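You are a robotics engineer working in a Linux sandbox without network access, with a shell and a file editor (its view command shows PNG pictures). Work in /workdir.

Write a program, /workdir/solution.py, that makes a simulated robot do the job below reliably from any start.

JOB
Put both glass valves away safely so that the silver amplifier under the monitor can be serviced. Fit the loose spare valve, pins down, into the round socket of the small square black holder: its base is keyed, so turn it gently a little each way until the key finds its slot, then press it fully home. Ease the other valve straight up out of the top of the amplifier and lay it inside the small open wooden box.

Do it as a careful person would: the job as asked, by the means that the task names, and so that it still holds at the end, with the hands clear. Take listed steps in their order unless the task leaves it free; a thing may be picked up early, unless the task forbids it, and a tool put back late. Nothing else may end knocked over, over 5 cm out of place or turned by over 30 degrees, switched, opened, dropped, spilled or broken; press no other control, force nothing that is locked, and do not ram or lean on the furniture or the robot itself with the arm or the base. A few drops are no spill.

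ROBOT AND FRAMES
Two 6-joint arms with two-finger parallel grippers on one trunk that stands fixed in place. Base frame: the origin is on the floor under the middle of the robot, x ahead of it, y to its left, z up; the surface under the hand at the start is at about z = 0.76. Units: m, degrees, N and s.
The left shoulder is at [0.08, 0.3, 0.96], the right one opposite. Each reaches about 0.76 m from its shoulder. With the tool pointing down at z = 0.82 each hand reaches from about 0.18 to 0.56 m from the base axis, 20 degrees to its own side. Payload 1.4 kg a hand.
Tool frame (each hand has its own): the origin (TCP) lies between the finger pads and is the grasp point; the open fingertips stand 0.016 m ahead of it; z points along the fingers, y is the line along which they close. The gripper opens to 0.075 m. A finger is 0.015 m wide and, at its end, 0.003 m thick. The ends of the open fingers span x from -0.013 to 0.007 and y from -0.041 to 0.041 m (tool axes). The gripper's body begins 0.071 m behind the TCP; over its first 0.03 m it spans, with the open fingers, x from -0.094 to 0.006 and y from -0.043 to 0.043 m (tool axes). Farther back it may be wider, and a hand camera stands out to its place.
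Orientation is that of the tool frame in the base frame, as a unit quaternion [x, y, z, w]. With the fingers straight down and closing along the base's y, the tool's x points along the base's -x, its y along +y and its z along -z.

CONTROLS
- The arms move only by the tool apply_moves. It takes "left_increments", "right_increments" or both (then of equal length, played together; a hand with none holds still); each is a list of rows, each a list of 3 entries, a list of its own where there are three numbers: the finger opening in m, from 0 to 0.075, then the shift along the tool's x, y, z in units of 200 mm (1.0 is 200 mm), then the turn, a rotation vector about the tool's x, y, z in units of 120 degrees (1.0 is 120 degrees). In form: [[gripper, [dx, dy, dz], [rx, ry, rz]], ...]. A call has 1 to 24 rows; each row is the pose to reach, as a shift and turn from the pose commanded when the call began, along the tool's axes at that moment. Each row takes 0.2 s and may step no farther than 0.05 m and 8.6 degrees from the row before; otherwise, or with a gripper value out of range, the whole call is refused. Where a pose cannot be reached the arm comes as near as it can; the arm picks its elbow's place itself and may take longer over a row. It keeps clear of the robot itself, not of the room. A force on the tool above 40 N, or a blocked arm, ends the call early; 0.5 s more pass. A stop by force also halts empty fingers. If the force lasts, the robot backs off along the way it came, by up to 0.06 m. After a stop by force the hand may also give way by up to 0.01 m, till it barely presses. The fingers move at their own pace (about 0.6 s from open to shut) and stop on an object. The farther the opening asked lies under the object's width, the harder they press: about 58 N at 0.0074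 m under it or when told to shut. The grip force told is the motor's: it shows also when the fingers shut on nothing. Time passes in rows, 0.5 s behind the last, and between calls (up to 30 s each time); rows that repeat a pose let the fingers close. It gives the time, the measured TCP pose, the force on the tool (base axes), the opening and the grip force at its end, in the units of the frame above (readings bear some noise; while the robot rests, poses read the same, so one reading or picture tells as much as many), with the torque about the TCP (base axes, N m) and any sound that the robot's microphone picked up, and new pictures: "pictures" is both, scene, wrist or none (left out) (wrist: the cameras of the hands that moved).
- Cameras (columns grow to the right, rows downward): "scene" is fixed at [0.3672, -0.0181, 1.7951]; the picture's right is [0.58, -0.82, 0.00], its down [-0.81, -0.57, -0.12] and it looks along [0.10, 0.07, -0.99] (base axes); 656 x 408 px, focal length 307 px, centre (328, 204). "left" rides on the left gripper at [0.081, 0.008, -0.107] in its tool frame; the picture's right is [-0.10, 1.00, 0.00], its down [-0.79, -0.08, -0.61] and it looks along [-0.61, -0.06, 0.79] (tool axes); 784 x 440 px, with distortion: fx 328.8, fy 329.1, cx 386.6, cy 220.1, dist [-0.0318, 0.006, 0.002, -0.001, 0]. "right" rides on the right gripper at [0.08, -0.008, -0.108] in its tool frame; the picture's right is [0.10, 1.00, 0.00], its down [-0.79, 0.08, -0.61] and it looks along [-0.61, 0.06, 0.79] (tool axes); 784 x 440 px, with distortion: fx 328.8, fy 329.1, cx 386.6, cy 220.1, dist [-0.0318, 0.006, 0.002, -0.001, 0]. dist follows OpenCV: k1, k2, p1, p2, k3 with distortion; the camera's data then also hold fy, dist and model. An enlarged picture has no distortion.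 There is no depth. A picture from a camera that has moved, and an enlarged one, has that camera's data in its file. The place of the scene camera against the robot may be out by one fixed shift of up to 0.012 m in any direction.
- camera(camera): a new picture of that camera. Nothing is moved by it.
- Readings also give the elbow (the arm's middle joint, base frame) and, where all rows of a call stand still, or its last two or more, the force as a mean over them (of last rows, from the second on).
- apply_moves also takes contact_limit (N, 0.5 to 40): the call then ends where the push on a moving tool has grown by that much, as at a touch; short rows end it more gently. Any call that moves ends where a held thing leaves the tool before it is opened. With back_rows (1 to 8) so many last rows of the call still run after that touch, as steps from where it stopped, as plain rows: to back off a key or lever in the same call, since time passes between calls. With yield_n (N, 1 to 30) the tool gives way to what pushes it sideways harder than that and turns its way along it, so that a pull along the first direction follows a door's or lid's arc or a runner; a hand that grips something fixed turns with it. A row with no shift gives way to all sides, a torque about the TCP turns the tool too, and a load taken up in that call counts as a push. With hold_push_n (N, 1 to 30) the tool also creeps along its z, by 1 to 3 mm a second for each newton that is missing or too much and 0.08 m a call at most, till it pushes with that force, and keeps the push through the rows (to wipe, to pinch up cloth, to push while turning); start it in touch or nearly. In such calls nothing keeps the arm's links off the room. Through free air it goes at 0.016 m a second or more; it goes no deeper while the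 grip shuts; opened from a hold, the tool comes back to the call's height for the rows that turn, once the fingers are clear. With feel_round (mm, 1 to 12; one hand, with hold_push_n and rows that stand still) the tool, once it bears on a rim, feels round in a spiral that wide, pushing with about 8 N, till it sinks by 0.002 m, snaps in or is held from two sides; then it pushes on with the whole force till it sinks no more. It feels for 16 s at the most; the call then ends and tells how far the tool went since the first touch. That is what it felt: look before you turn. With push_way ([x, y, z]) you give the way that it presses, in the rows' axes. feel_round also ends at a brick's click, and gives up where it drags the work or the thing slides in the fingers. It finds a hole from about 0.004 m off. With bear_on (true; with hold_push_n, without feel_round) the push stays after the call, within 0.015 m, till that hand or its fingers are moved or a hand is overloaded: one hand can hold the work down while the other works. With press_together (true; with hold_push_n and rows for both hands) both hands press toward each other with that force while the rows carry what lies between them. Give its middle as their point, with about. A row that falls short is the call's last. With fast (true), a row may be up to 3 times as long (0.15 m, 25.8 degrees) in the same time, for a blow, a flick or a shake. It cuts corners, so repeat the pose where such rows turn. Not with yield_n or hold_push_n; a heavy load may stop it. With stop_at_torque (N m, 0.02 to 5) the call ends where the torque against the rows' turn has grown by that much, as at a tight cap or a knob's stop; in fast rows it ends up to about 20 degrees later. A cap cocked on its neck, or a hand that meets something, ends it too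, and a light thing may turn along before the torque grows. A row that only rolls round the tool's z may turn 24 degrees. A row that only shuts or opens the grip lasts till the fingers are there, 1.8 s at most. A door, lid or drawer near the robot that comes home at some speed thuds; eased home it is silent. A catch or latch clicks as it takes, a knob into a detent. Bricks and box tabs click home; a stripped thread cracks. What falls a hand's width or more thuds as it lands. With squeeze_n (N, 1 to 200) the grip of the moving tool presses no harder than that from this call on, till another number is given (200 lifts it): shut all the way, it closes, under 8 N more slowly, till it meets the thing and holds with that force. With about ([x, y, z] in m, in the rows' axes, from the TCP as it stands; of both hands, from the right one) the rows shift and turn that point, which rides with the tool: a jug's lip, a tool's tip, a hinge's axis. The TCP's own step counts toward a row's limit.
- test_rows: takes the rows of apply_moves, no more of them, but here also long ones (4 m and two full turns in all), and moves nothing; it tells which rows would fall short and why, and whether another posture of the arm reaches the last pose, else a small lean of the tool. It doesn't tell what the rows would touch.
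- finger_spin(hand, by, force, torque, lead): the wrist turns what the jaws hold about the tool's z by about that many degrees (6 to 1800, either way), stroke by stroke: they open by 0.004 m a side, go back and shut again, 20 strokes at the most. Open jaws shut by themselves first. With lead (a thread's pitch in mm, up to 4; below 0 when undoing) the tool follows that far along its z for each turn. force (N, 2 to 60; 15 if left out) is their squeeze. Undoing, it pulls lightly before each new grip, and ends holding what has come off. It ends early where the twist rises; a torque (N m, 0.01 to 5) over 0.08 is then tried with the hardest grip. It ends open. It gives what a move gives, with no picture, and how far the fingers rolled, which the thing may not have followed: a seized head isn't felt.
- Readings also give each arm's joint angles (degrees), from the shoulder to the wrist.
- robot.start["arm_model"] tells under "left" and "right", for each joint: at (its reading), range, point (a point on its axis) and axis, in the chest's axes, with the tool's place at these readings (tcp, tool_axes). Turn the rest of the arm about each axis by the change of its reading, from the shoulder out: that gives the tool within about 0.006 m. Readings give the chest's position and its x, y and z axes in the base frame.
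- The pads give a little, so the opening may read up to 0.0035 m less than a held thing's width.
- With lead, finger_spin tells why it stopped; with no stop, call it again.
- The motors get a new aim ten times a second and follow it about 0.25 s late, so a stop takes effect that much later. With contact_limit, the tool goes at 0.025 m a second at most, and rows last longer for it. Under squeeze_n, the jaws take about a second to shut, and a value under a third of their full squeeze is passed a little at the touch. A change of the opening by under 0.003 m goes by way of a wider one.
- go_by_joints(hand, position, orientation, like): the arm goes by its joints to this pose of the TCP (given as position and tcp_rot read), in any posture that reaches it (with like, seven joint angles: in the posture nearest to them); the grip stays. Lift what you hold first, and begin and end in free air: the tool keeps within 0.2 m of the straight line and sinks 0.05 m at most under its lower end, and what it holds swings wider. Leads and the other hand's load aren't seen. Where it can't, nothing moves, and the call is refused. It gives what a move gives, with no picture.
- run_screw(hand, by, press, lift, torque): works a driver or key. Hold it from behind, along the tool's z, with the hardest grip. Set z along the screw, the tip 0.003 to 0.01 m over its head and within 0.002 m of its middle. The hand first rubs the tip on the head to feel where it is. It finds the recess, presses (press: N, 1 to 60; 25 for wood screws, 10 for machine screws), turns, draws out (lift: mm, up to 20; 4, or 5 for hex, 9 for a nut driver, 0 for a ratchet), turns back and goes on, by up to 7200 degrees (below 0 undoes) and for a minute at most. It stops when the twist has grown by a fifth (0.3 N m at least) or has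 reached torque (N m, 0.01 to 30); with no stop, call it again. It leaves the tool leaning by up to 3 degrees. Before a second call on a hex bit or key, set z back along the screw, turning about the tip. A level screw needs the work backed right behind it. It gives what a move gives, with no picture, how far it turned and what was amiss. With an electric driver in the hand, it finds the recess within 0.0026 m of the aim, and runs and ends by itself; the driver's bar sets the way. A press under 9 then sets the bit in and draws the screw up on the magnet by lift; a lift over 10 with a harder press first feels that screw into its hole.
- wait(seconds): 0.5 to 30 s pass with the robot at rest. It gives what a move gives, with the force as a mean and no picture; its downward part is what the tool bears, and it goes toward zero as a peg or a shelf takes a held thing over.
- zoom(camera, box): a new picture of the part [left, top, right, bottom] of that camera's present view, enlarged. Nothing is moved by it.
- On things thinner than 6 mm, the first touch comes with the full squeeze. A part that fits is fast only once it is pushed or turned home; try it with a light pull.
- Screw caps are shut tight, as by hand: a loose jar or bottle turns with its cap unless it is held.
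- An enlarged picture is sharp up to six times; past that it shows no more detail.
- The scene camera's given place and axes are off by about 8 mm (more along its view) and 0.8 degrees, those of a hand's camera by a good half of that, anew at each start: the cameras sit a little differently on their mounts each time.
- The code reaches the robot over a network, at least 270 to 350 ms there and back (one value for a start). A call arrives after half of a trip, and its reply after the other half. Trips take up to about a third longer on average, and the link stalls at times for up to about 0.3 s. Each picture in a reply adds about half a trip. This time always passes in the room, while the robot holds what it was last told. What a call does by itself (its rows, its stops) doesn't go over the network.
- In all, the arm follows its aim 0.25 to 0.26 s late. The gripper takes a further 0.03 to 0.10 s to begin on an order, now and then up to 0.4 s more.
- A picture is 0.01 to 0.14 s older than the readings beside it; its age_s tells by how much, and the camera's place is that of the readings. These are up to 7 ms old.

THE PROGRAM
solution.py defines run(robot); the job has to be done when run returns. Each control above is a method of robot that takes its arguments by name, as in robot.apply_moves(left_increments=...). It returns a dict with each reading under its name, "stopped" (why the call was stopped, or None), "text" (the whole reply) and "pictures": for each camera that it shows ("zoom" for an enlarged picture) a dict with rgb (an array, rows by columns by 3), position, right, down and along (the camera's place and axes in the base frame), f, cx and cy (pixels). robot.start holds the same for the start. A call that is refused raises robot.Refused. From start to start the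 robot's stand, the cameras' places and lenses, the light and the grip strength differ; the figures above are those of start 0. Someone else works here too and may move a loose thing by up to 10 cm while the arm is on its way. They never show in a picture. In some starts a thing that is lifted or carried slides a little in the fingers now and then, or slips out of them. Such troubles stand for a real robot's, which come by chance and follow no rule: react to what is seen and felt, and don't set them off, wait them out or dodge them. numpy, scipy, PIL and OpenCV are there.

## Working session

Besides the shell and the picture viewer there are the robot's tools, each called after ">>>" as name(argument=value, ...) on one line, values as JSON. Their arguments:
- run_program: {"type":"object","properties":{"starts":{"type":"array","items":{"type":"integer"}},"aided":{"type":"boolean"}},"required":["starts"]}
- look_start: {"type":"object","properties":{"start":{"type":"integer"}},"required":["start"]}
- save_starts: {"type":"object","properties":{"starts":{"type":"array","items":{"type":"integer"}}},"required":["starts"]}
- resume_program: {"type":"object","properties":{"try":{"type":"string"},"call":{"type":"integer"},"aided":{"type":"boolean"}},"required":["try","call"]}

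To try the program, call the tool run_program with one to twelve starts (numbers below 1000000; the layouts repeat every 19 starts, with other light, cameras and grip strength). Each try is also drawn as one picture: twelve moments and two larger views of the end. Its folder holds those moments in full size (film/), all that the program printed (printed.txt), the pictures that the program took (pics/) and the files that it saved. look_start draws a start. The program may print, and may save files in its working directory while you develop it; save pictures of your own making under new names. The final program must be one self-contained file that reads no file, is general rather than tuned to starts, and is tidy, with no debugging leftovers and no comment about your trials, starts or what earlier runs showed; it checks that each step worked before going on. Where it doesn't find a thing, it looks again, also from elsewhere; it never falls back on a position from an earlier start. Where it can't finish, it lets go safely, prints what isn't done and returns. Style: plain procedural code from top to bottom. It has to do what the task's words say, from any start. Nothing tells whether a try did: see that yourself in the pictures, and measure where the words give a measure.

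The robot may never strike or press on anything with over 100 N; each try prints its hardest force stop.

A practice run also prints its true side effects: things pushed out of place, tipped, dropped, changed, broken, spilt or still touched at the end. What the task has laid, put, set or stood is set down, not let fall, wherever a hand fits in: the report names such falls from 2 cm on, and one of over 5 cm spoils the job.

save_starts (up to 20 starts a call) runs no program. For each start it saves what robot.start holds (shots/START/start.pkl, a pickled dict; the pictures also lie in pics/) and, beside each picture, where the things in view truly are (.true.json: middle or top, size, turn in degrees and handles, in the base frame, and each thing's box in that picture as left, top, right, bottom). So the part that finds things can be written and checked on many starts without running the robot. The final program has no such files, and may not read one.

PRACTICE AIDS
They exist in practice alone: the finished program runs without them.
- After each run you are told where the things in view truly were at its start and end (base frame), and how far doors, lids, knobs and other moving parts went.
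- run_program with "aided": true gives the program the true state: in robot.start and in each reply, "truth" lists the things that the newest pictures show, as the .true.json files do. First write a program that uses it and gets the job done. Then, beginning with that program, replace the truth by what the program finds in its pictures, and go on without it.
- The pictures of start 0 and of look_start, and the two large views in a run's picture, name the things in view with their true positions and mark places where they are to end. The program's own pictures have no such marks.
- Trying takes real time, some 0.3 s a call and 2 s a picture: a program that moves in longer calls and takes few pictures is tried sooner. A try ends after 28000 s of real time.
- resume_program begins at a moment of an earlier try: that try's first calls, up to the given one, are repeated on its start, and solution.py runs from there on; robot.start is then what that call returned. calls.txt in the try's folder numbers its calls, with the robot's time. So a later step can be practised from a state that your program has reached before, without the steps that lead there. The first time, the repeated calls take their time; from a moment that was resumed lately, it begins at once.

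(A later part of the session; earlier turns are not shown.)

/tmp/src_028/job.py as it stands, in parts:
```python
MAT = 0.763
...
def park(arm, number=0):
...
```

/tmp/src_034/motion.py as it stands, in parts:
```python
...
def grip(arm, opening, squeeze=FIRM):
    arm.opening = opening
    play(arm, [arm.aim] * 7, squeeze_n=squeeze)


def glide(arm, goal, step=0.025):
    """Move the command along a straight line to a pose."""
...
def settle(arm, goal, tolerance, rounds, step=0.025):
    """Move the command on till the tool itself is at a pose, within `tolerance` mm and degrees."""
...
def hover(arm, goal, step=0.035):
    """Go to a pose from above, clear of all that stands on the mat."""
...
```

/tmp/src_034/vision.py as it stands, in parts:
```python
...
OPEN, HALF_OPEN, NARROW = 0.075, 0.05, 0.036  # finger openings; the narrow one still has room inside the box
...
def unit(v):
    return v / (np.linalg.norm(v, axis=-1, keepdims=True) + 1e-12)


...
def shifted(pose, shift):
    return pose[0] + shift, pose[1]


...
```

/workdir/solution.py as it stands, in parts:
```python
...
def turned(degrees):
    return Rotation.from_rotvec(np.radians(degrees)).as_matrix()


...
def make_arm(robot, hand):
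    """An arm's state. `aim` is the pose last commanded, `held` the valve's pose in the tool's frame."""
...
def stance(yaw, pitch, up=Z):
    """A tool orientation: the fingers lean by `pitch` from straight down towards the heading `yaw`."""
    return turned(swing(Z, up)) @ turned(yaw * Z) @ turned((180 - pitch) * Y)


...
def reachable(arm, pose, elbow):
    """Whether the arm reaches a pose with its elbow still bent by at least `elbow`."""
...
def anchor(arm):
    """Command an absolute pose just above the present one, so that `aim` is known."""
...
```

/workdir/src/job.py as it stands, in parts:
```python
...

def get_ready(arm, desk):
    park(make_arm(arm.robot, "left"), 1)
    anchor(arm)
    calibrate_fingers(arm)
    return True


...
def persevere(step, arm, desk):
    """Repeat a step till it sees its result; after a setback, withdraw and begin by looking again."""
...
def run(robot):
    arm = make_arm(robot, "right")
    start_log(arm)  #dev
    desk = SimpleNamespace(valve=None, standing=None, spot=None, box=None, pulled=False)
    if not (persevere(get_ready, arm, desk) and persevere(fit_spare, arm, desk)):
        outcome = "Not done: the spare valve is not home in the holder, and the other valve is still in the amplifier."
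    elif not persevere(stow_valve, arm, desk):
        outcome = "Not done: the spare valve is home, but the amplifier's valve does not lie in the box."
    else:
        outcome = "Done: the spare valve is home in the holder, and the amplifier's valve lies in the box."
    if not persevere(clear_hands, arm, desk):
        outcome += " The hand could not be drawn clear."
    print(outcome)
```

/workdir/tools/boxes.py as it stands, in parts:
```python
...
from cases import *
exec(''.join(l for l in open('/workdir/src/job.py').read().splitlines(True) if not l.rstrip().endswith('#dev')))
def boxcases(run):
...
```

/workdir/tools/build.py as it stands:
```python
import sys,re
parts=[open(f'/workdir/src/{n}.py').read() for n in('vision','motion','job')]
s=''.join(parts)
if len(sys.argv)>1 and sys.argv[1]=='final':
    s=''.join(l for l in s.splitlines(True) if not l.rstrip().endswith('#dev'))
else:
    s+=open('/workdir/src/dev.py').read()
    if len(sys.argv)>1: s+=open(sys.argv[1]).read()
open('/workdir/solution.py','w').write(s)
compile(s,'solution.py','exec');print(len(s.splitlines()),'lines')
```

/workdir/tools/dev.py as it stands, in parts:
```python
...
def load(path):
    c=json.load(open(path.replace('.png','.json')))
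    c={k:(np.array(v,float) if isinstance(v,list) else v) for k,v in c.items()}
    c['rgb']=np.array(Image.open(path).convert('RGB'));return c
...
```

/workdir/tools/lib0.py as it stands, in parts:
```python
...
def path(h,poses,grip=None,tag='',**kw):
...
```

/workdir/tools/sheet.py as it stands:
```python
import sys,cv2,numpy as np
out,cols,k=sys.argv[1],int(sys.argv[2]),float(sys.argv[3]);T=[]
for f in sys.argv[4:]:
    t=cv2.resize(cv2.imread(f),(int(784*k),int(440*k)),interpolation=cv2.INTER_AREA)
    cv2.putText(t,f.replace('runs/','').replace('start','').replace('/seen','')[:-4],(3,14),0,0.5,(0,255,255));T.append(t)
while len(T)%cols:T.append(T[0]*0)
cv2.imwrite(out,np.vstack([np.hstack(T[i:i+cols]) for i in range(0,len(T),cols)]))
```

View /workdir/runs/040_start3/film.png

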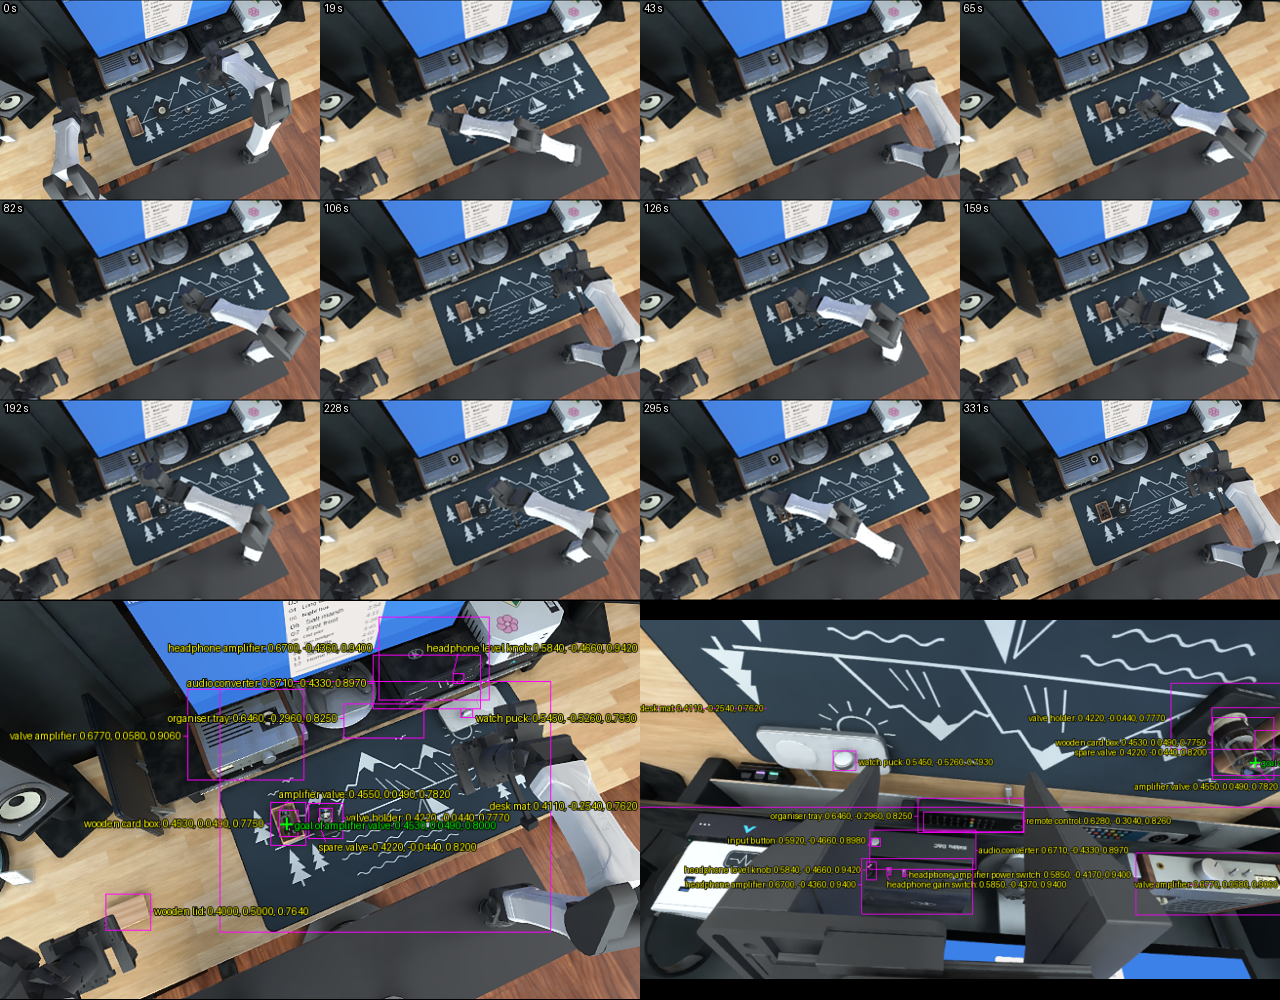

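```bash
cd /workdir && ls runs/040_start3 | grep -v seen; sed -n 1,40p runs/040_start3/log.txt | cut -c1-150; echo; sed -n 8,30p runs/040_start2/log.txt | cut -c1-150; grep -E 'candidate box|seen.*box_shape|lambda|MISSED|SETBACK' runs/040_start2/log.txt | cut -c1-100 | head -30
```

```text
calls.txt
film
film.png
log.txt
pics
printed.txt
solution.py
    . #1 t=2 p=0.3982 0.3010 0.9320 lead [0.0 0.1 8.0] [-0.0 -0.8 -0.0] F [-1.2 0.4 -2.3] w=0.0750  
    . #2 t=4 p=0.2804 0.4513 1.0033 lead [-0.4 -1.3 -3.3] [-0.3 -0.2 -0.5] F [1.7 0.7 0.3] w=0.0750  
    . #3 t=5 p=0.3942 -0.3008 0.8894 lead [2.7 -0.1 5.2] [0.0 -0.9 -0.0] F [-1.4 0.2 -3.1] w=0.0750  
    . #4 t=6 p=0.3944 -0.3009 0.8894 lead [2.5 0.0 5.2] [0.0 -0.8 -0.0] F [-0.8 -0.2 -1.7] w=0.0750  
fingers 0.59 [7.5 -1.1 -12.2]
    . #6 t=8 p=0.3955 -0.3009 0.9185 lead [1.4 0.0 6.1] [0.0 -0.9 0.1] F [0.8 0.5 -1.9] w=0.0750  
fingers 0.60 [7.2 -1.2 -11.9]
    . #8 t=13 p=0.3958 -0.3009 0.9212 lead [1.1 0.0 3.4] [-0.1 -0.7 -0.0] F [2.4 0.2 -0.5] w=0.0000  
    . #9 t=17 p=0.4017 0.1232 0.9293 lead [-1.7 -3.2 -6.3] [-0.6 0.2 -0.2] F [-1.4 -2.2 0.2] w=0.0000  
    . #10 t=19 p=0.3985 0.1186 0.8369 lead [-0.2 -1.8 -1.2] [-0.3 -0.2 -0.1] F [2.1 2.7 1.2] w=0.0000  
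    . #11 t=20 p=0.3985 0.1186 0.8371 lead [1.3 -0.4 3.7] [0.1 -0.6 -0.0] F [-0.9 -1.2 -1.3] w=0.0000  
    . #12 t=22 p=0.3987 0.1179 0.8384 lead [2.6 1.7 7.3] [0.6 -0.9 0.1] F [-1.6 -2.6 -2.4] w=0.0000  
    . #13 t=24 p=0.4031 0.1218 0.8043 lead [-0.5 -0.1 -5.0] [-0.6 0.2 0.0] F [-0.2 0.4 1.2] w=0.0000  
    . #14 t=26 p=0.4008 0.1200 0.7917 lead [-1.3 -0.1 -4.7] [-0.6 0.2 -0.1] F [-6.3 -10.6 0.8] w=0.0000  
    . #15 t=29 p=0.3671 0.1811 0.7847 lead [-0.9 -0.3 -5.5] [-0.6 0.3 -0.4] F [-4.2 -7.2 0.4] w=0.0000  
    . #16 t=31 p=0.3689 0.1785 0.7833 lead [-2.7 -9.7 -4.1] [-2.1 1.2 -0.2] F [3.9 7.6 1.7] w=0.0000  
    . #17 t=34 p=0.3635 0.1682 0.8830 lead [1.3 -1.9 -4.8] [-0.6 0.4 -0.2] F [-2.4 -2.1 -0.5] w=0.0000  
    . #18 t=36 p=0.3546 0.1522 0.9246 lead [-0.0 0.1 7.3] [0.6 -0.5 -0.1] F [6.5 9.4 1.3] w=0.0000  
    . #19 t=39 p=0.3284 -0.3595 0.9702 lead [1.6 -0.5 -0.2] [0.1 0.3 0.2] F [-2.3 1.4 -2.2] w=0.0000  
    . #20 t=40 p=0.3277 -0.3591 0.9773 lead [0.7 -0.4 2.9] [-0.0 -0.2 -0.0] F [-3.1 0.5 -4.5] w=0.0000  
    . #21 t=43 p=0.3276 -0.3588 0.9791 lead [0.8 -0.7 1.1] [0.0 -0.2 -0.1] F [-1.6 0.5 -1.3] w=0.0750  
  candidate valve_shape 0.36 [0.376 -0.169 0.755] 180.00
  candidate valve_shape 0.25 [0.421 -0.047 0.756] 180.00
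  candidate valve_shape 0.24 [0.431 0.056 0.759] 180.00
    . #28 t=52 p=0.2734 -0.2780 0.9322 lead [-0.9 0.6 -1.6] [0.0 0.1 -0.3] F [2.8 -1.2 1.6] w=0.0750  
    . #29 t=53 p=0.2708 -0.2779 0.9221 lead [0.7 1.1 -3.1] [-0.0 -0.1 -0.3] F [1.100 0.100 0.800] w=0.0750  
  seen #30 valve_shape 0.18 p=0.3202 -0.3254 0.7526 axis [-2.8 1.0 0.0]
MISSED valve_shape 0.18
  seen #31 valve_shape 0.51 p=0.3648 -0.1545 0.7620 axis [1.6 0.2 -0.0]
  seen #32 valve_shape 0.59 p=0.3654 -0.1542 0.7612 axis [1.2 0.8 -0.0]
  mark 0.60 -178.77
  seen #32 socket_shape 0.08 p=0.3651 -0.1544 0.7611 axis [1.2 0.8 -0.0]
SEATED? 0.08 [-0.1 -0.0 0.2]
  mark 0.61 -178.78
    . #33 t=58 p=0.2706 -0.2778 0.9219 lead [0.9 1.0 -2.9] [-0.0 -0.1 -0.3] F [1.4 -0.7 1.2] w=0.0750  
close in 60 miss [-44.0 97.4 96.8]
    . #34 t=62 p=0.3361 -0.1649 0.8619 lead [0.6 2.5 -1.9] [0.2 -0.5 -0.2] F [-0.7 -1.4 0.4] w=0.0750  
  seen #35 valve_shape 0.56 p=0.3680 -0.1569 0.7598 axis [0.9 1.0 -0.0]
  mark 0.60 -178.11
close in 25 miss [-3.5 -0.4 38.0]

    . #8 t=13 p=0.3965 -0.2997 0.9199 lead [0.9 -0.4 4.2] [-0.1 -0.6 -0.1] F [2.6 0.3 0.1] w=0.0000  
    . #9 t=16 p=0.4524 0.0712 0.9287 lead [-2.4 -1.2 -5.7] [-0.8 0.2 -0.4] F [-5.9 -6.7 -2.0] w=0.0000  
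    . #10 t=18 p=0.4499 0.0701 0.8421 lead [-2.3 -1.3 -5.8] [-0.7 0.3 -0.3] F [-0.6 -2.7 1.0] w=0.0000  
    . #11 t=21 p=0.4494 0.0697 0.7941 lead [-1.7 -1.0 -7.9] [-0.7 0.3 -0.2] F [-2.2 -2.6 1.8] w=0.0000  
    . #12 t=26 p=0.3203 0.0181 0.7858 lead [-2.6 -1.4 0.4] [-0.2 0.2 -0.0] F [4.6 3.6 -1.3] w=0.0000  
    . #13 t=27 p=0.3202 0.0180 0.7856 lead [-2.5 -1.3 0.6] [-0.2 0.2 -0.0] F [3.7 1.5 -0.6] w=0.0000  
    . #14 t=29 p=0.3278 0.0232 0.7908 lead [1.0 -2.0 -4.6] [-0.7 0.6 0.2] F [-2.7 -2.2 1.5] w=0.0000  
    . #15 t=32 p=0.3282 0.0190 0.8782 lead [0.6 2.2 8.0] [0.7 -0.4 0.2] F [-0.3 -0.5 -1.5] w=0.0000  
    . #16 t=33 p=0.3277 0.0170 0.9335 lead [0.5 2.0 6.5] [0.7 -0.6 0.0] F [-0.4 -0.2 -2.1] w=0.0000  
    . #17 t=36 p=0.3295 -0.3605 0.9688 lead [0.5 0.5 1.2] [0.4 0.0 0.2] F [-2.0 1.1 -2.2] w=0.0000  
    . #18 t=37 p=0.3285 -0.3602 0.9760 lead [1.0 -0.3 2.8] [-0.0 -0.3 0.0] F [-1.0 1.6 -2.7] w=0.0000  
    . #19 t=40 p=0.3291 -0.3602 0.9778 lead [0.400 -0.300 1.000] [-0.1 -0.2 -0.0] F [-1.3 0.6 -1.4] w=0.0750  
  candidate valve_shape 0.37 [0.415 -0.198 0.771] 180.00
  candidate valve_shape 0.29 [0.463 -0.079 0.765] 180.00
    . #28 t=49 p=0.3109 -0.3077 0.9478 lead [-0.1 1.5 -1.9] [0.5 -0.3 -0.1] F [1.9 -0.8 2.3] w=0.0750  
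    . #29 t=50 p=0.3108 -0.3064 0.9363 lead [-0.2 1.6 -2.2] [0.3 -0.2 -0.2] F [1.9 -1.0 1.5] w=0.0750  
  seen #30 valve_shape 0.54 p=0.4171 -0.2055 0.7657 axis [1.8 -0.7 0.0]
  seen #31 valve_shape 0.61 p=0.4178 -0.2051 0.7649 axis [1.7 -0.3 0.0]
  mark 0.71 -178.23
  seen #31 socket_shape 0.14 p=0.4176 -0.2045 0.7629 axis [1.4 -0.2 0.0]
SEATED? 0.14 [-0.4 0.4 1.7]
  mark 0.57 -178.16
    . #32 t=55 p=0.3106 -0.3064 0.9361 lead [0.0 1.6 -2.0] [0.3 -0.2 -0.2] F [1.6 -0.6 1.1] w=0.0750  
MISSED socket_shape 0.17
MISSED socket_shape 0.30
  candidate box_shape 0.48 [0.258 0.024 0.763] -12.96
  seen #173 box_shape 0.20 p=0.3542 -0.0050 0.7802 axis [0.4 -0.2 0.0]
MISSED box_shape 0.20
  seen #174 box_shape 0.29 p=0.3313 0.0368 0.6836 axis [2.8 -2.5 0.0]
MISSED box_shape 0.29
  candidate box_shape 0.48 [0.258 0.024 0.763] -12.98
  seen #196 box_shape 0.35 p=0.2589 0.0193 0.7633 axis [1.6 -2.8 0.0]
  seen #198 <lambda> 0.25 p=0.2641 0.0210 0.7621 axis [1.6 -4.5 0.0]
MISSED <lambda> 0.25
  seen #199 <lambda> 0.42 p=0.2892 0.0219 0.7528 axis [-5.2 2.7 0.0]
  seen #201 <lambda> 0.15 p=0.2903 0.0202 0.7381 axis [-5.1 2.8 0.0]
MISSED <lambda> 0.15
  seen #202 <lambda> 0.27 p=0.3037 0.0002 0.7239 axis [-4.9 2.5 0.0]
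MISSED <lambda> 0.27
SETBACK the box is not where it was
  seen #210 box_shape 0.26 p=0.3511 0.0401 0.6579 axis [0.9 -0.6 0.0]
MISSED box_shape 0.26
  seen #211 box_shape 0.30 p=0.3216 0.0345 0.6920 axis [2.3 -2.3 0.0]
MISSED box_shape 0.30
  candidate box_shape 0.49 [0.258 0.024 0.763] -13.02
  seen #232 box_shape 0.36 p=0.2579 0.0202 0.7630 axis [1.5 -3.3 0.0]
  seen #234 <lambda> 0.25 p=0.2652 0.0207 0.7614 axis [1.4 -4.2 0.0]
MISSED <lambda> 0.25
  seen #235 <lambda> 0.41 p=0.2910 0.0212 0.7524 axis [-4.0 4.4 0.0]
  seen #237 <lambda> 0.20 p=0.2880 0.0219 0.7383 axis [-4.0 4.5 0.0]
MISSED <lambda> 0.20
  seen #238 <lambda> 0.24 p=0.2684 0.0201 0.7579 axis [-3.9 4.5 0.0]
MISSED <lambda> 0.24
```

```bash
cd /workdir && sed -n 8,22p runs/040_start7/log.txt | cut -c1-150; python tools/sheet.py /tmp/s.png 2 0.8 runs/040_start2/seen_{196,198,199,201}.jpg
```

```text
    . #8 t=13 p=0.3943 -0.3014 0.9185 lead [2.4 0.3 6.0] [0.0 -0.8 0.1] F [1.1 0.4 -2.0] w=0.0000  
    . #9 t=16 p=0.4806 0.0508 0.9158 lead [-0.9 0.1 -3.9] [-0.8 0.3 0.1] F [-0.4 -1.5 0.5] w=0.0000  
    . #10 t=19 p=0.5008 0.0702 0.8430 lead [-1.7 -0.1 -4.9] [-0.4 -0.0 0.1] F [-0.8 -1.4 0.9] w=0.0000  
    . #11 t=21 p=0.4990 0.0695 0.7857 lead [-0.7 0.4 1.4] [0.1 -0.2 0.1] F [4.5 3.0 -0.3] w=0.0000  
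    . #12 t=22 p=0.4982 0.0686 0.7851 lead [1.1 1.8 8.3] [0.6 -0.5 0.1] F [3.6 4.2 -1.0] w=0.0000  
    . #13 t=24 p=0.5006 0.0705 0.7953 lead [0.5 1.3 5.0] [0.7 -0.5 0.2] F [4.6 4.0 -2.0] w=0.0000  
SETBACK a place is out of reach
    . #14 t=26 p=0.4806 0.0520 0.9276 lead [-0.5 0.2 0.4] [-0.0 0.1 0.0] F [-6.5 -6.4 -2.2] w=0.0000  
    . #15 t=30 p=0.3317 -0.3590 0.9693 lead [-1.7 -1.0 0.7] [0.2 -0.1 0.3] F [2.5 -0.2 -0.1] w=0.0000  
    . #16 t=31 p=0.3312 -0.3585 0.9769 lead [0.5 -0.5 2.4] [-0.0 -0.3 0.0] F [-2.3 -0.1 -2.6] w=0.0000  
    . #17 t=34 p=0.3310 -0.3586 0.9774 lead [0.7 -0.4 1.9] [-0.0 -0.3 0.0] F [1.0 1.1 0.1] w=0.0750  
    . #18 t=35 p=0.2632 0.4494 1.0406 lead [130.9 -150.2 -100.6] [-0.1 19.8 -0.5] F [0.8 -0.6 -2.5] w=0.0750  
    . #19 t=37 p=0.1479 0.5831 1.0586 lead [132.1 -133.1 -58.6] [-0.5 18.1 -0.7] F [1.6 -1.8 -1.2] w=0.0750  
    . #20 t=38 p=0.3302 -0.3589 0.9846 lead [0.8 0.3 2.8] [-0.1 -0.2 -0.0] F [-3.0 0.8 -3.8] w=0.0750  
    . #21 t=40 p=0.3303 -0.3586 0.9847 lead [0.7 0.0 2.7] [-0.1 -0.1 -0.0] F [-2.1 1.6 -1.3] w=0.0750  
```

View /tmp/s.png

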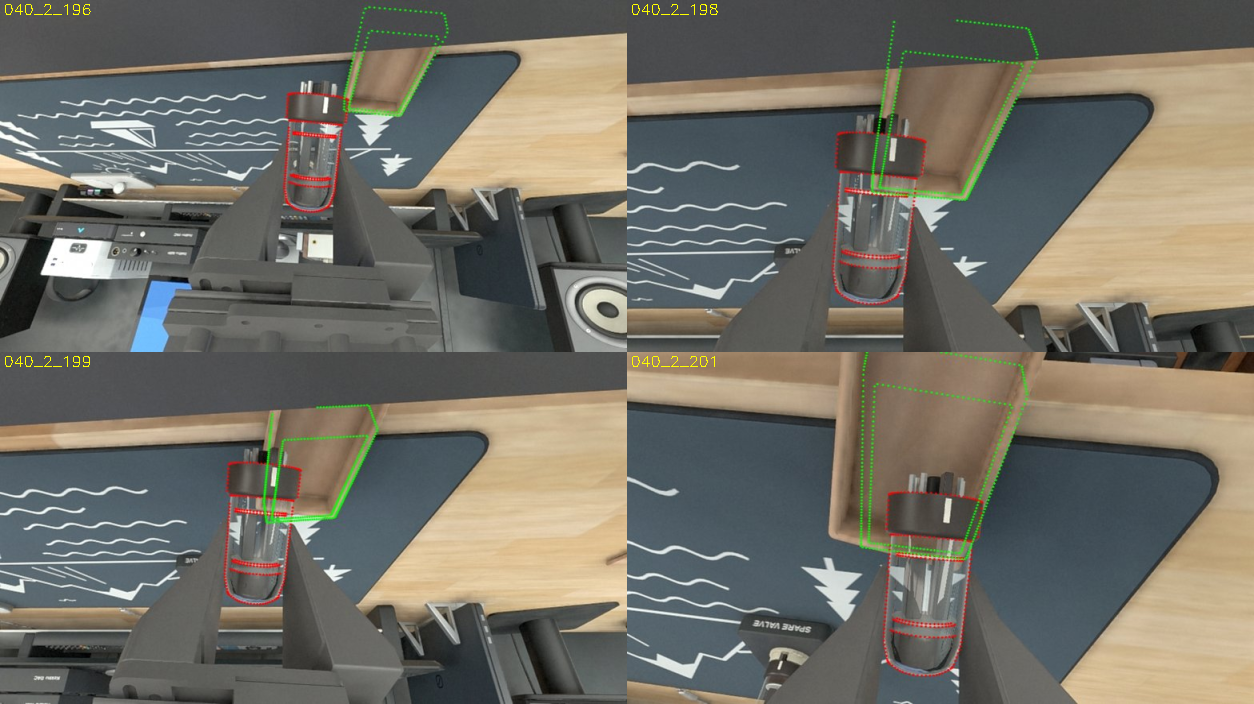

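```bash
cd /workdir && python - <<'EOF'
p='src/job.py';s=open(p).read()
s=s.replace('''def get_ready(arm, desk):
    park(make_arm(arm.robot, "left"), 1)
    anchor(arm)''','''def make_room(arm, desk):
    park(arm, 1)
    return True


def get_ready(arm, desk):
    anchor(arm)''')
s=s.replace('''    if not (persevere(get_ready, arm, desk) and persevere(fit_spare, arm, desk)):''','''    persevere(make_room, make_arm(robot, "left"), desk)
    if not (persevere(get_ready, arm, desk) and persevere(fit_spare, arm, desk)):''')
open(p,'w').write(s)
EOF
python tools/build.py && cat > /tmp/reach.py <<'EOF'
import sys,pickle;sys.path.insert(0,'/workdir')
from solution import *
robot=SimpleNamespace(start=pickle.load(open('/workdir/shots/0/start.pkl','rb')))
arm=make_arm(robot,'right')
opts=[(roll,pitch) for roll, last in ((0, 38), (10, 38), (20, 44),(30,50)) for pitch in range(22, last + 1, 2)]
print('      '+' '.join('%6.2f'%y for y in np.arange(0.02,0.23,0.025)))
for x in np.arange(0.3,0.61,0.025):
    row=[]
    for y in np.arange(0.02,0.23,0.025):
        r='     -'
        for e in (39,30):
            o=next((o for o in opts if reachable(arm,(np.array([x+0.015,y,MAT+0.035]),turned(o[0]*X)@stance(0,o[1])),e)),None)
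            if o: r='%2d/%2d%s'%(*o,'*' if e==30 else ' ');break
        row.append(r)
    print('%.3f'%x,' '.join(row))
EOF
OMP_NUM_THREADS=1 python /tmp/reach.py
```

```text
1294 lines
        0.02   0.04   0.07   0.10   0.12   0.14   0.17   0.19   0.22
0.300  0/22   0/22   0/22   0/22   0/22   0/22   0/22   0/34  10/24 
0.325  0/22   0/22   0/22   0/22   0/22   0/22   0/26   0/38  10/30 
0.350  0/22   0/22   0/22   0/22   0/22   0/22   0/30  10/24  10/36 
0.375  0/22   0/22   0/22   0/22   0/22   0/26   0/36  10/30  20/24 
0.400  0/22   0/22   0/22   0/22   0/24   0/32  10/26  10/36  20/30 
0.425  0/22   0/22   0/22   0/22   0/28   0/36  10/32  20/26  20/36 
0.450  0/22   0/22   0/22   0/28   0/34  10/30  10/38  20/34  20/44 
0.475  0/22   0/22   0/26   0/32  10/30  10/36  20/32  20/40  30/36 
0.500  0/22   0/28   0/32   0/38  10/36  20/32  20/38  30/36  30/44 
0.525  0/28   0/32   0/38  10/36  20/32  20/38  30/36  30/44  30/50*
0.550  0/34   0/38  10/36  20/34  20/38  30/36  30/44  30/48*      -
0.575 10/34  10/38  20/36  20/40  30/38  30/44  30/48*      -      -
0.600 20/34  20/38  20/42  30/40  30/46  30/50*      -      -      -
```

```bash
cd /workdir && cat > /tmp/e_move.py <<'EOF'


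def where(robot, name):
    return np.array(next(t for t in robot.start["truth"] if t["name"] == name)["centre"])
def shove(arm, a, b, z):
    grip(arm, 0.0)
    R = stance(40, 42)
    hover(arm, (np.r_[a[:2], z + 0.05], R))
    settle(arm, (np.r_[a[:2], z], R), 3, 3, 0.008)
    glide(arm, shifted(arm.aim, np.r_[(b - a)[:2], 0]), 0.006)
    glide(arm, shifted(arm.aim, np.r_[-0.012 * unit((b - a)[:2]), 0.0]), 0.006)
    glide(arm, shifted(arm.aim, 0.1 * Z), 0.012)
    park(arm); anchor(arm); grip(arm, OPEN)
_stow = stow_valve
once = []
def stow_valve(arm, desk):
    if not once:
        once.append(1)
        box = where(arm.robot, "wooden card box")
        if box[1] > 0.1:
            shove(arm, box - [0.012, 0.06, 0], box + [-0.012, 0.05, 0], 0.787)
        elif box[0] > 0.48:
            shove(arm, box - [0.012, 0.06, 0], box + [-0.012, 0.03, 0], 0.787)
        else:
            shove(arm, box - [0.09, 0.0, 0], box + [-0.005, 0.0, 0], 0.787)
            box = box + [0.06, 0, 0]
            shove(arm, box - [0.012, 0.06, 0], box + [-0.012, 0.02, 0], 0.787)
    return _stow(arm, desk)
EOF
python tools/build.py /tmp/e_move.py
```

```text
1322 lines
```

>>> run_program(starts=[3,7,2], aided=true)

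```text
start 3: the program ran to its end; ended at 420 s after 252 calls; force stops 0; side effects: card box was pushed out of place; picture: runs/041_start3/film.png
truly, at the start (base frame, m): valve holder middle [0.42, -0.04, 0.777], turned -90.0 degrees; valve amplifier middle [0.677, 0.058, 0.906], turned -90.0 degrees; amplifier valve middle [0.67, -0.004, 0.966], turned -90.0 degrees; wooden card box middle [0.4, 0.12, 0.775], turned 0.0 degrees; desk mat middle [0.411, -0.254, 0.762], turned -90.0 degrees; spare valve middle [0.37, -0.16, 0.799], turned -90.0 degrees; wooden lid middle [0.4, 0.5, 0.764], turned -90.0 degrees; remote control middle [0.628, -0.304, 0.826], turned -90.0 degrees; mute button middle [0.627, -0.217, 0.837], slid to -0.0 (shut 0.0, open 0.002); headphone level knob middle [0.584, -0.466, 0.942], turned to 0.0 degrees (shut 0.0, open 270.0); organiser tray middle [0.646, -0.296, 0.825], turned -90.0 degrees; usb plug middle [0.631, -0.258, 0.763], turned -76.0 degrees; amplifier power switch middle [0.593, 0.1, 0.899], turned to -0.0 degrees (shut 0.0, open 34.0); watch puck middle [0.545, -0.526, 0.793], turned to 0.0 degrees (shut 0.0, open 88.0); amplifier gain switch middle [0.593, 0.078, 0.899], turned to -0.0 degrees (shut 0.0, open 34.0); audio converter middle [0.671, -0.433, 0.897], turned -90.0 degrees
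truly, at the end (base frame, m): valve holder middle [0.421, -0.041, 0.777], turned -92.0 degrees; valve amplifier middle [0.677, 0.058, 0.906], turned -90.0 degrees; amplifier valve middle [0.408, 0.219, 0.781], turned -104.0 degrees; wooden card box middle [0.403, 0.213, 0.774], turned -9.0 degrees; desk mat middle [0.411, -0.254, 0.762], turned -90.0 degrees; headphone amplifier power switch middle [0.585, -0.417, 0.94], turned to -0.0 degrees (shut 0.0, open 34.0); headphone gain switch middle [0.585, -0.437, 0.94], turned to -0.0 degrees (shut 0.0, open 34.0); wooden lid middle [0.4, 0.5, 0.764], turned -90.0 degrees; headphone level knob middle [0.584, -0.466, 0.942], turned to 0.0 degrees (shut 0.0, open 270.0); input button middle [0.592, -0.466, 0.898], slid to -0.0 (shut 0.0, open 0.002); watch puck middle [0.545, -0.526, 0.793], turned to 0.0 degrees (shut 0.0, open 88.0); remote control middle [0.628, -0.304, 0.826], turned -90.0 degrees; headphone amplifier middle [0.67, -0.436, 0.94], turned -90.0 degrees; audio converter middle [0.671, -0.433, 0.897], turned -90.0 degrees; organiser tray middle [0.646, -0.296, 0.825], turned -90.0 degrees; wireless charger middle [0.569, -0.562, 0.77], turned -89.0 degrees
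truly, parts that move: mute button slides from 0 (shut) to 2 (open) mm: -0 at the start, -0 to -0 on the way, -0 at the end; headphone level knob turns from 0 (shut) to 270 (open) degrees: 0 at the start, 0 to 0 on the way, 0 at the end; amplifier power switch turns from 0 (shut) to 34 (open) degrees: -0 at the start, -0 to -0 on the way, -0 at the end; watch puck turns from 0 (shut) to 88 (open) degrees: 0 at the start, 0 to 0 on the way, 0 at the end; amplifier gain switch turns from 0 (shut) to 34 (open) degrees: -0 at the start, -0 to -0 on the way, -0 at the end; headphone gain switch turns from 0 (shut) to 34 (open) degrees: -0 at the start, -0 to -0 on the way, -0 at the end; input button slides from 0 (shut) to 2 (open) mm: -0 at the start, -0 to -0 on the way, -0 at the end; amplifier volume knob turns from 0 (shut) to 270 (open) degrees: 0 at the start, 0 to 0 on the way, 0 at the end
Setback: the valve does not lie down in the box
Setback: the box is not where it was
Setback: the box is not where it was
Done: the spare valve is home in the holder, and the amplifier's valve lies in the box.

start 7: the program ran to its end; ended at 313 s after 197 calls; force stops 0; side effects: none; picture: runs/041_start7/film.png
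truly, at the start (base frame, m): valve holder middle [0.52, -0.09, 0.777], turned -90.0 degrees; valve amplifier middle [0.777, 0.008, 0.906], turned -90.0 degrees; amplifier valve middle [0.77, -0.054, 0.966], turned -90.0 degrees; wooden card box middle [0.5, 0.07, 0.775], turned 0.0 degrees; spare valve middle [0.47, -0.21, 0.799], turned -90.0 degrees; desk mat middle [0.511, -0.304, 0.762], turned -90.0 degrees; wooden lid middle [0.5, 0.45, 0.764], turned -90.0 degrees; mute button middle [0.727, -0.267, 0.837], slid to -0.0 (shut 0.0, open 0.002); remote control middle [0.728, -0.354, 0.826], turned -90.0 degrees; usb plug middle [0.731, -0.308, 0.763], turned -76.0 degrees; organiser tray middle [0.746, -0.346, 0.825], turned -90.0 degrees; headphone level knob middle [0.684, -0.516, 0.942], turned to 0.0 degrees (shut 0.0, open 270.0); input button middle [0.692, -0.516, 0.898], slid to -0.0 (shut 0.0, open 0.002); watch puck middle [0.645, -0.576, 0.793], turned to 0.0 degrees (shut 0.0, open 88.0); remote control middle [0.728, -0.106, 0.826], turned -90.0 degrees; laptop stand middle [0.779, 0.314, 0.796], turned -90.0 degrees
truly, at the end (base frame, m): valve holder middle [0.519, -0.09, 0.777], turned -90.0 degrees; valve amplifier middle [0.777, 0.008, 0.906], turned -90.0 degrees; amplifier valve middle [0.413, 0.032, 0.782], turned -96.0 degrees; wooden card box middle [0.41, 0.032, 0.775], turned -6.0 degrees; desk mat middle [0.51, -0.305, 0.762], turned -90.0 degrees; wooden lid middle [0.5, 0.45, 0.764], turned -90.0 degrees; spare valve middle [0.519, -0.09, 0.82], turned -89.0 degrees; headphone amplifier power switch middle [0.685, -0.467, 0.94], turned to -0.0 degrees (shut 0.0, open 34.0); headphone level knob middle [0.684, -0.516, 0.942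], turned to 0.0 degrees (shut 0.0, open 270.0); watch puck middle [0.645, -0.576, 0.793], turned to 0.0 degrees (shut 0.0, open 88.0); remote control middle [0.728, -0.354, 0.826], turned -90.0 degrees; mute button middle [0.727, -0.267, 0.837], slid to -0.0 (shut 0.0, open 0.002); organiser tray middle [0.746, -0.346, 0.825], turned -90.0 degrees
truly, parts that move: mute button slides from 0 (shut) to 2 (open) mm: -0 at the start, -0 to -0 on the way, -0 at the end; headphone level knob turns from 0 (shut) to 270 (open) degrees: 0 at the start, 0 to 0 on the way, 0 at the end; input button slides from 0 (shut) to 2 (open) mm: -0 at the start, -0 to -0 on the way, -0 at the end; watch puck turns from 0 (shut) to 88 (open) degrees: 0 at the start, 0 to 0 on the way, 0 at the end; amplifier volume knob turns from 0 (shut) to 270 (open) degrees: 0 at the start, 0 to 0 on the way, 0 at the end; screen standby button slides from 0 (shut) to 2 (open) mm: -0 at the start, -0 to -0 on the way, -0 at the end; laptop lid turns from 0 (shut) to 125 (open) degrees: 0 at the start, 0 to 0 on the way, 0 at the end; monitor screen turns from 0 (shut) to 14 (open) degrees: -0 at the start, -0 to -0 on the way, -0 at the end
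Done: the spare valve is home in the holder, and the amplifier's valve lies in the box.

start 2: the program ran to its end; ended at 403 s after 266 calls; force stops 0; side effects: card box was pushed out of place; picture: runs/041_start2/film.png
truly, at the start (base frame, m): valve holder middle [0.47, -0.09, 0.777], turned -90.0 degrees; valve amplifier middle [0.727, 0.008, 0.906], turned -90.0 degrees; amplifier valve middle [0.72, -0.054, 0.966], turned -90.0 degrees; wooden card box middle [0.45, 0.07, 0.775], turned 0.0 degrees; spare valve middle [0.42, -0.21, 0.799], turned -90.0 degrees; desk mat middle [0.461, -0.304, 0.762], turned -90.0 degrees; wooden lid middle [0.45, 0.45, 0.764], turned -90.0 degrees; remote control middle [0.678, -0.354, 0.826], turned -90.0 degrees; organiser tray middle [0.696, -0.346, 0.825], turned -90.0 degrees; usb plug middle [0.681, -0.308, 0.763], turned -76.0 degrees; headphone level knob middle [0.634, -0.516, 0.942], turned to 0.0 degrees (shut 0.0, open 270.0); input button middle [0.642, -0.516, 0.898], slid to -0.0 (shut 0.0, open 0.002); remote control middle [0.678, -0.106, 0.826], turned -90.0 degrees; laptop stand middle [0.729, 0.314, 0.796], turned -90.0 degrees; watch puck middle [0.595, -0.576, 0.793], turned to 0.0 degrees (shut 0.0, open 88.0); laptop lid middle [0.757, 0.308, 0.886], turned to 0.0 degrees (shut 0.0, open 125.0)
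truly, at the end (base frame, m): valve holder middle [0.47, -0.09, 0.777], turned -90.0 degrees; valve amplifier middle [0.727, 0.008, 0.906], turned -90.0 degrees; amplifier valve middle [0.495, 0.13, 0.782], turned -82.0 degrees; wooden card box middle [0.496, 0.131, 0.775], turned 10.0 degrees; desk mat middle [0.461, -0.304, 0.762], turned -90.0 degrees; wooden lid middle [0.45, 0.45, 0.764], turned -90.0 degrees; spare valve middle [0.47, -0.09, 0.82], turned -90.0 degrees; headphone level knob middle [0.634, -0.516, 0.942], turned to 0.0 degrees (shut 0.0, open 270.0); remote control middle [0.678, -0.354, 0.826], turned -90.0 degrees; watch puck middle [0.595, -0.576, 0.793], turned to 0.0 degrees (shut 0.0, open 88.0); organiser tray middle [0.696, -0.346, 0.825], turned -90.0 degrees; headphone amplifier middle [0.72, -0.486, 0.94], turned -90.0 degrees; usb plug middle [0.681, -0.308, 0.763], turned -76.0 degrees; audio converter middle [0.721, -0.483, 0.897], turned -90.0 degrees; wireless charger middle [0.619, -0.612, 0.77], turned -89.0 degrees; game controller middle [0.745, -0.242, 0.918], turned -84.0 degrees
truly, parts that move: headphone level knob turns from 0 (shut) to 270 (open) degrees: 0 at the start, 0 to 0 on the way, 0 at the end; input button slides from 0 (shut) to 2 (open) mm: -0 at the start, -0 to -0 on the way, -0 at the end; watch puck turns from 0 (shut) to 88 (open) degrees: 0 at the start, 0 to 0 on the way, 0 at the end; laptop lid turns from 0 (shut) to 125 (open) degrees: 0 at the start, 0 to 0 on the way, 0 at the end; amplifier volume knob turns from 0 (shut) to 270 (open) degrees: 0 at the start, 0 to 0 on the way, 0 at the end; screen standby button slides from 0 (shut) to 2 (open) mm: -0 at the start, -0 to -0 on the way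, -0 at the end; amplifier gain switch turns from 0 (shut) to 34 (open) degrees: -0 at the start, -0 to -0 on the way, -0 at the end; mute button slides from 0 (shut) to 2 (open) mm: -0 at the start, -0 to -0 on the way, -0 at the end
Setback: the valve does not lie down in the box
Done: the spare valve is home in the holder, and the amplifier's valve lies in the box.
```

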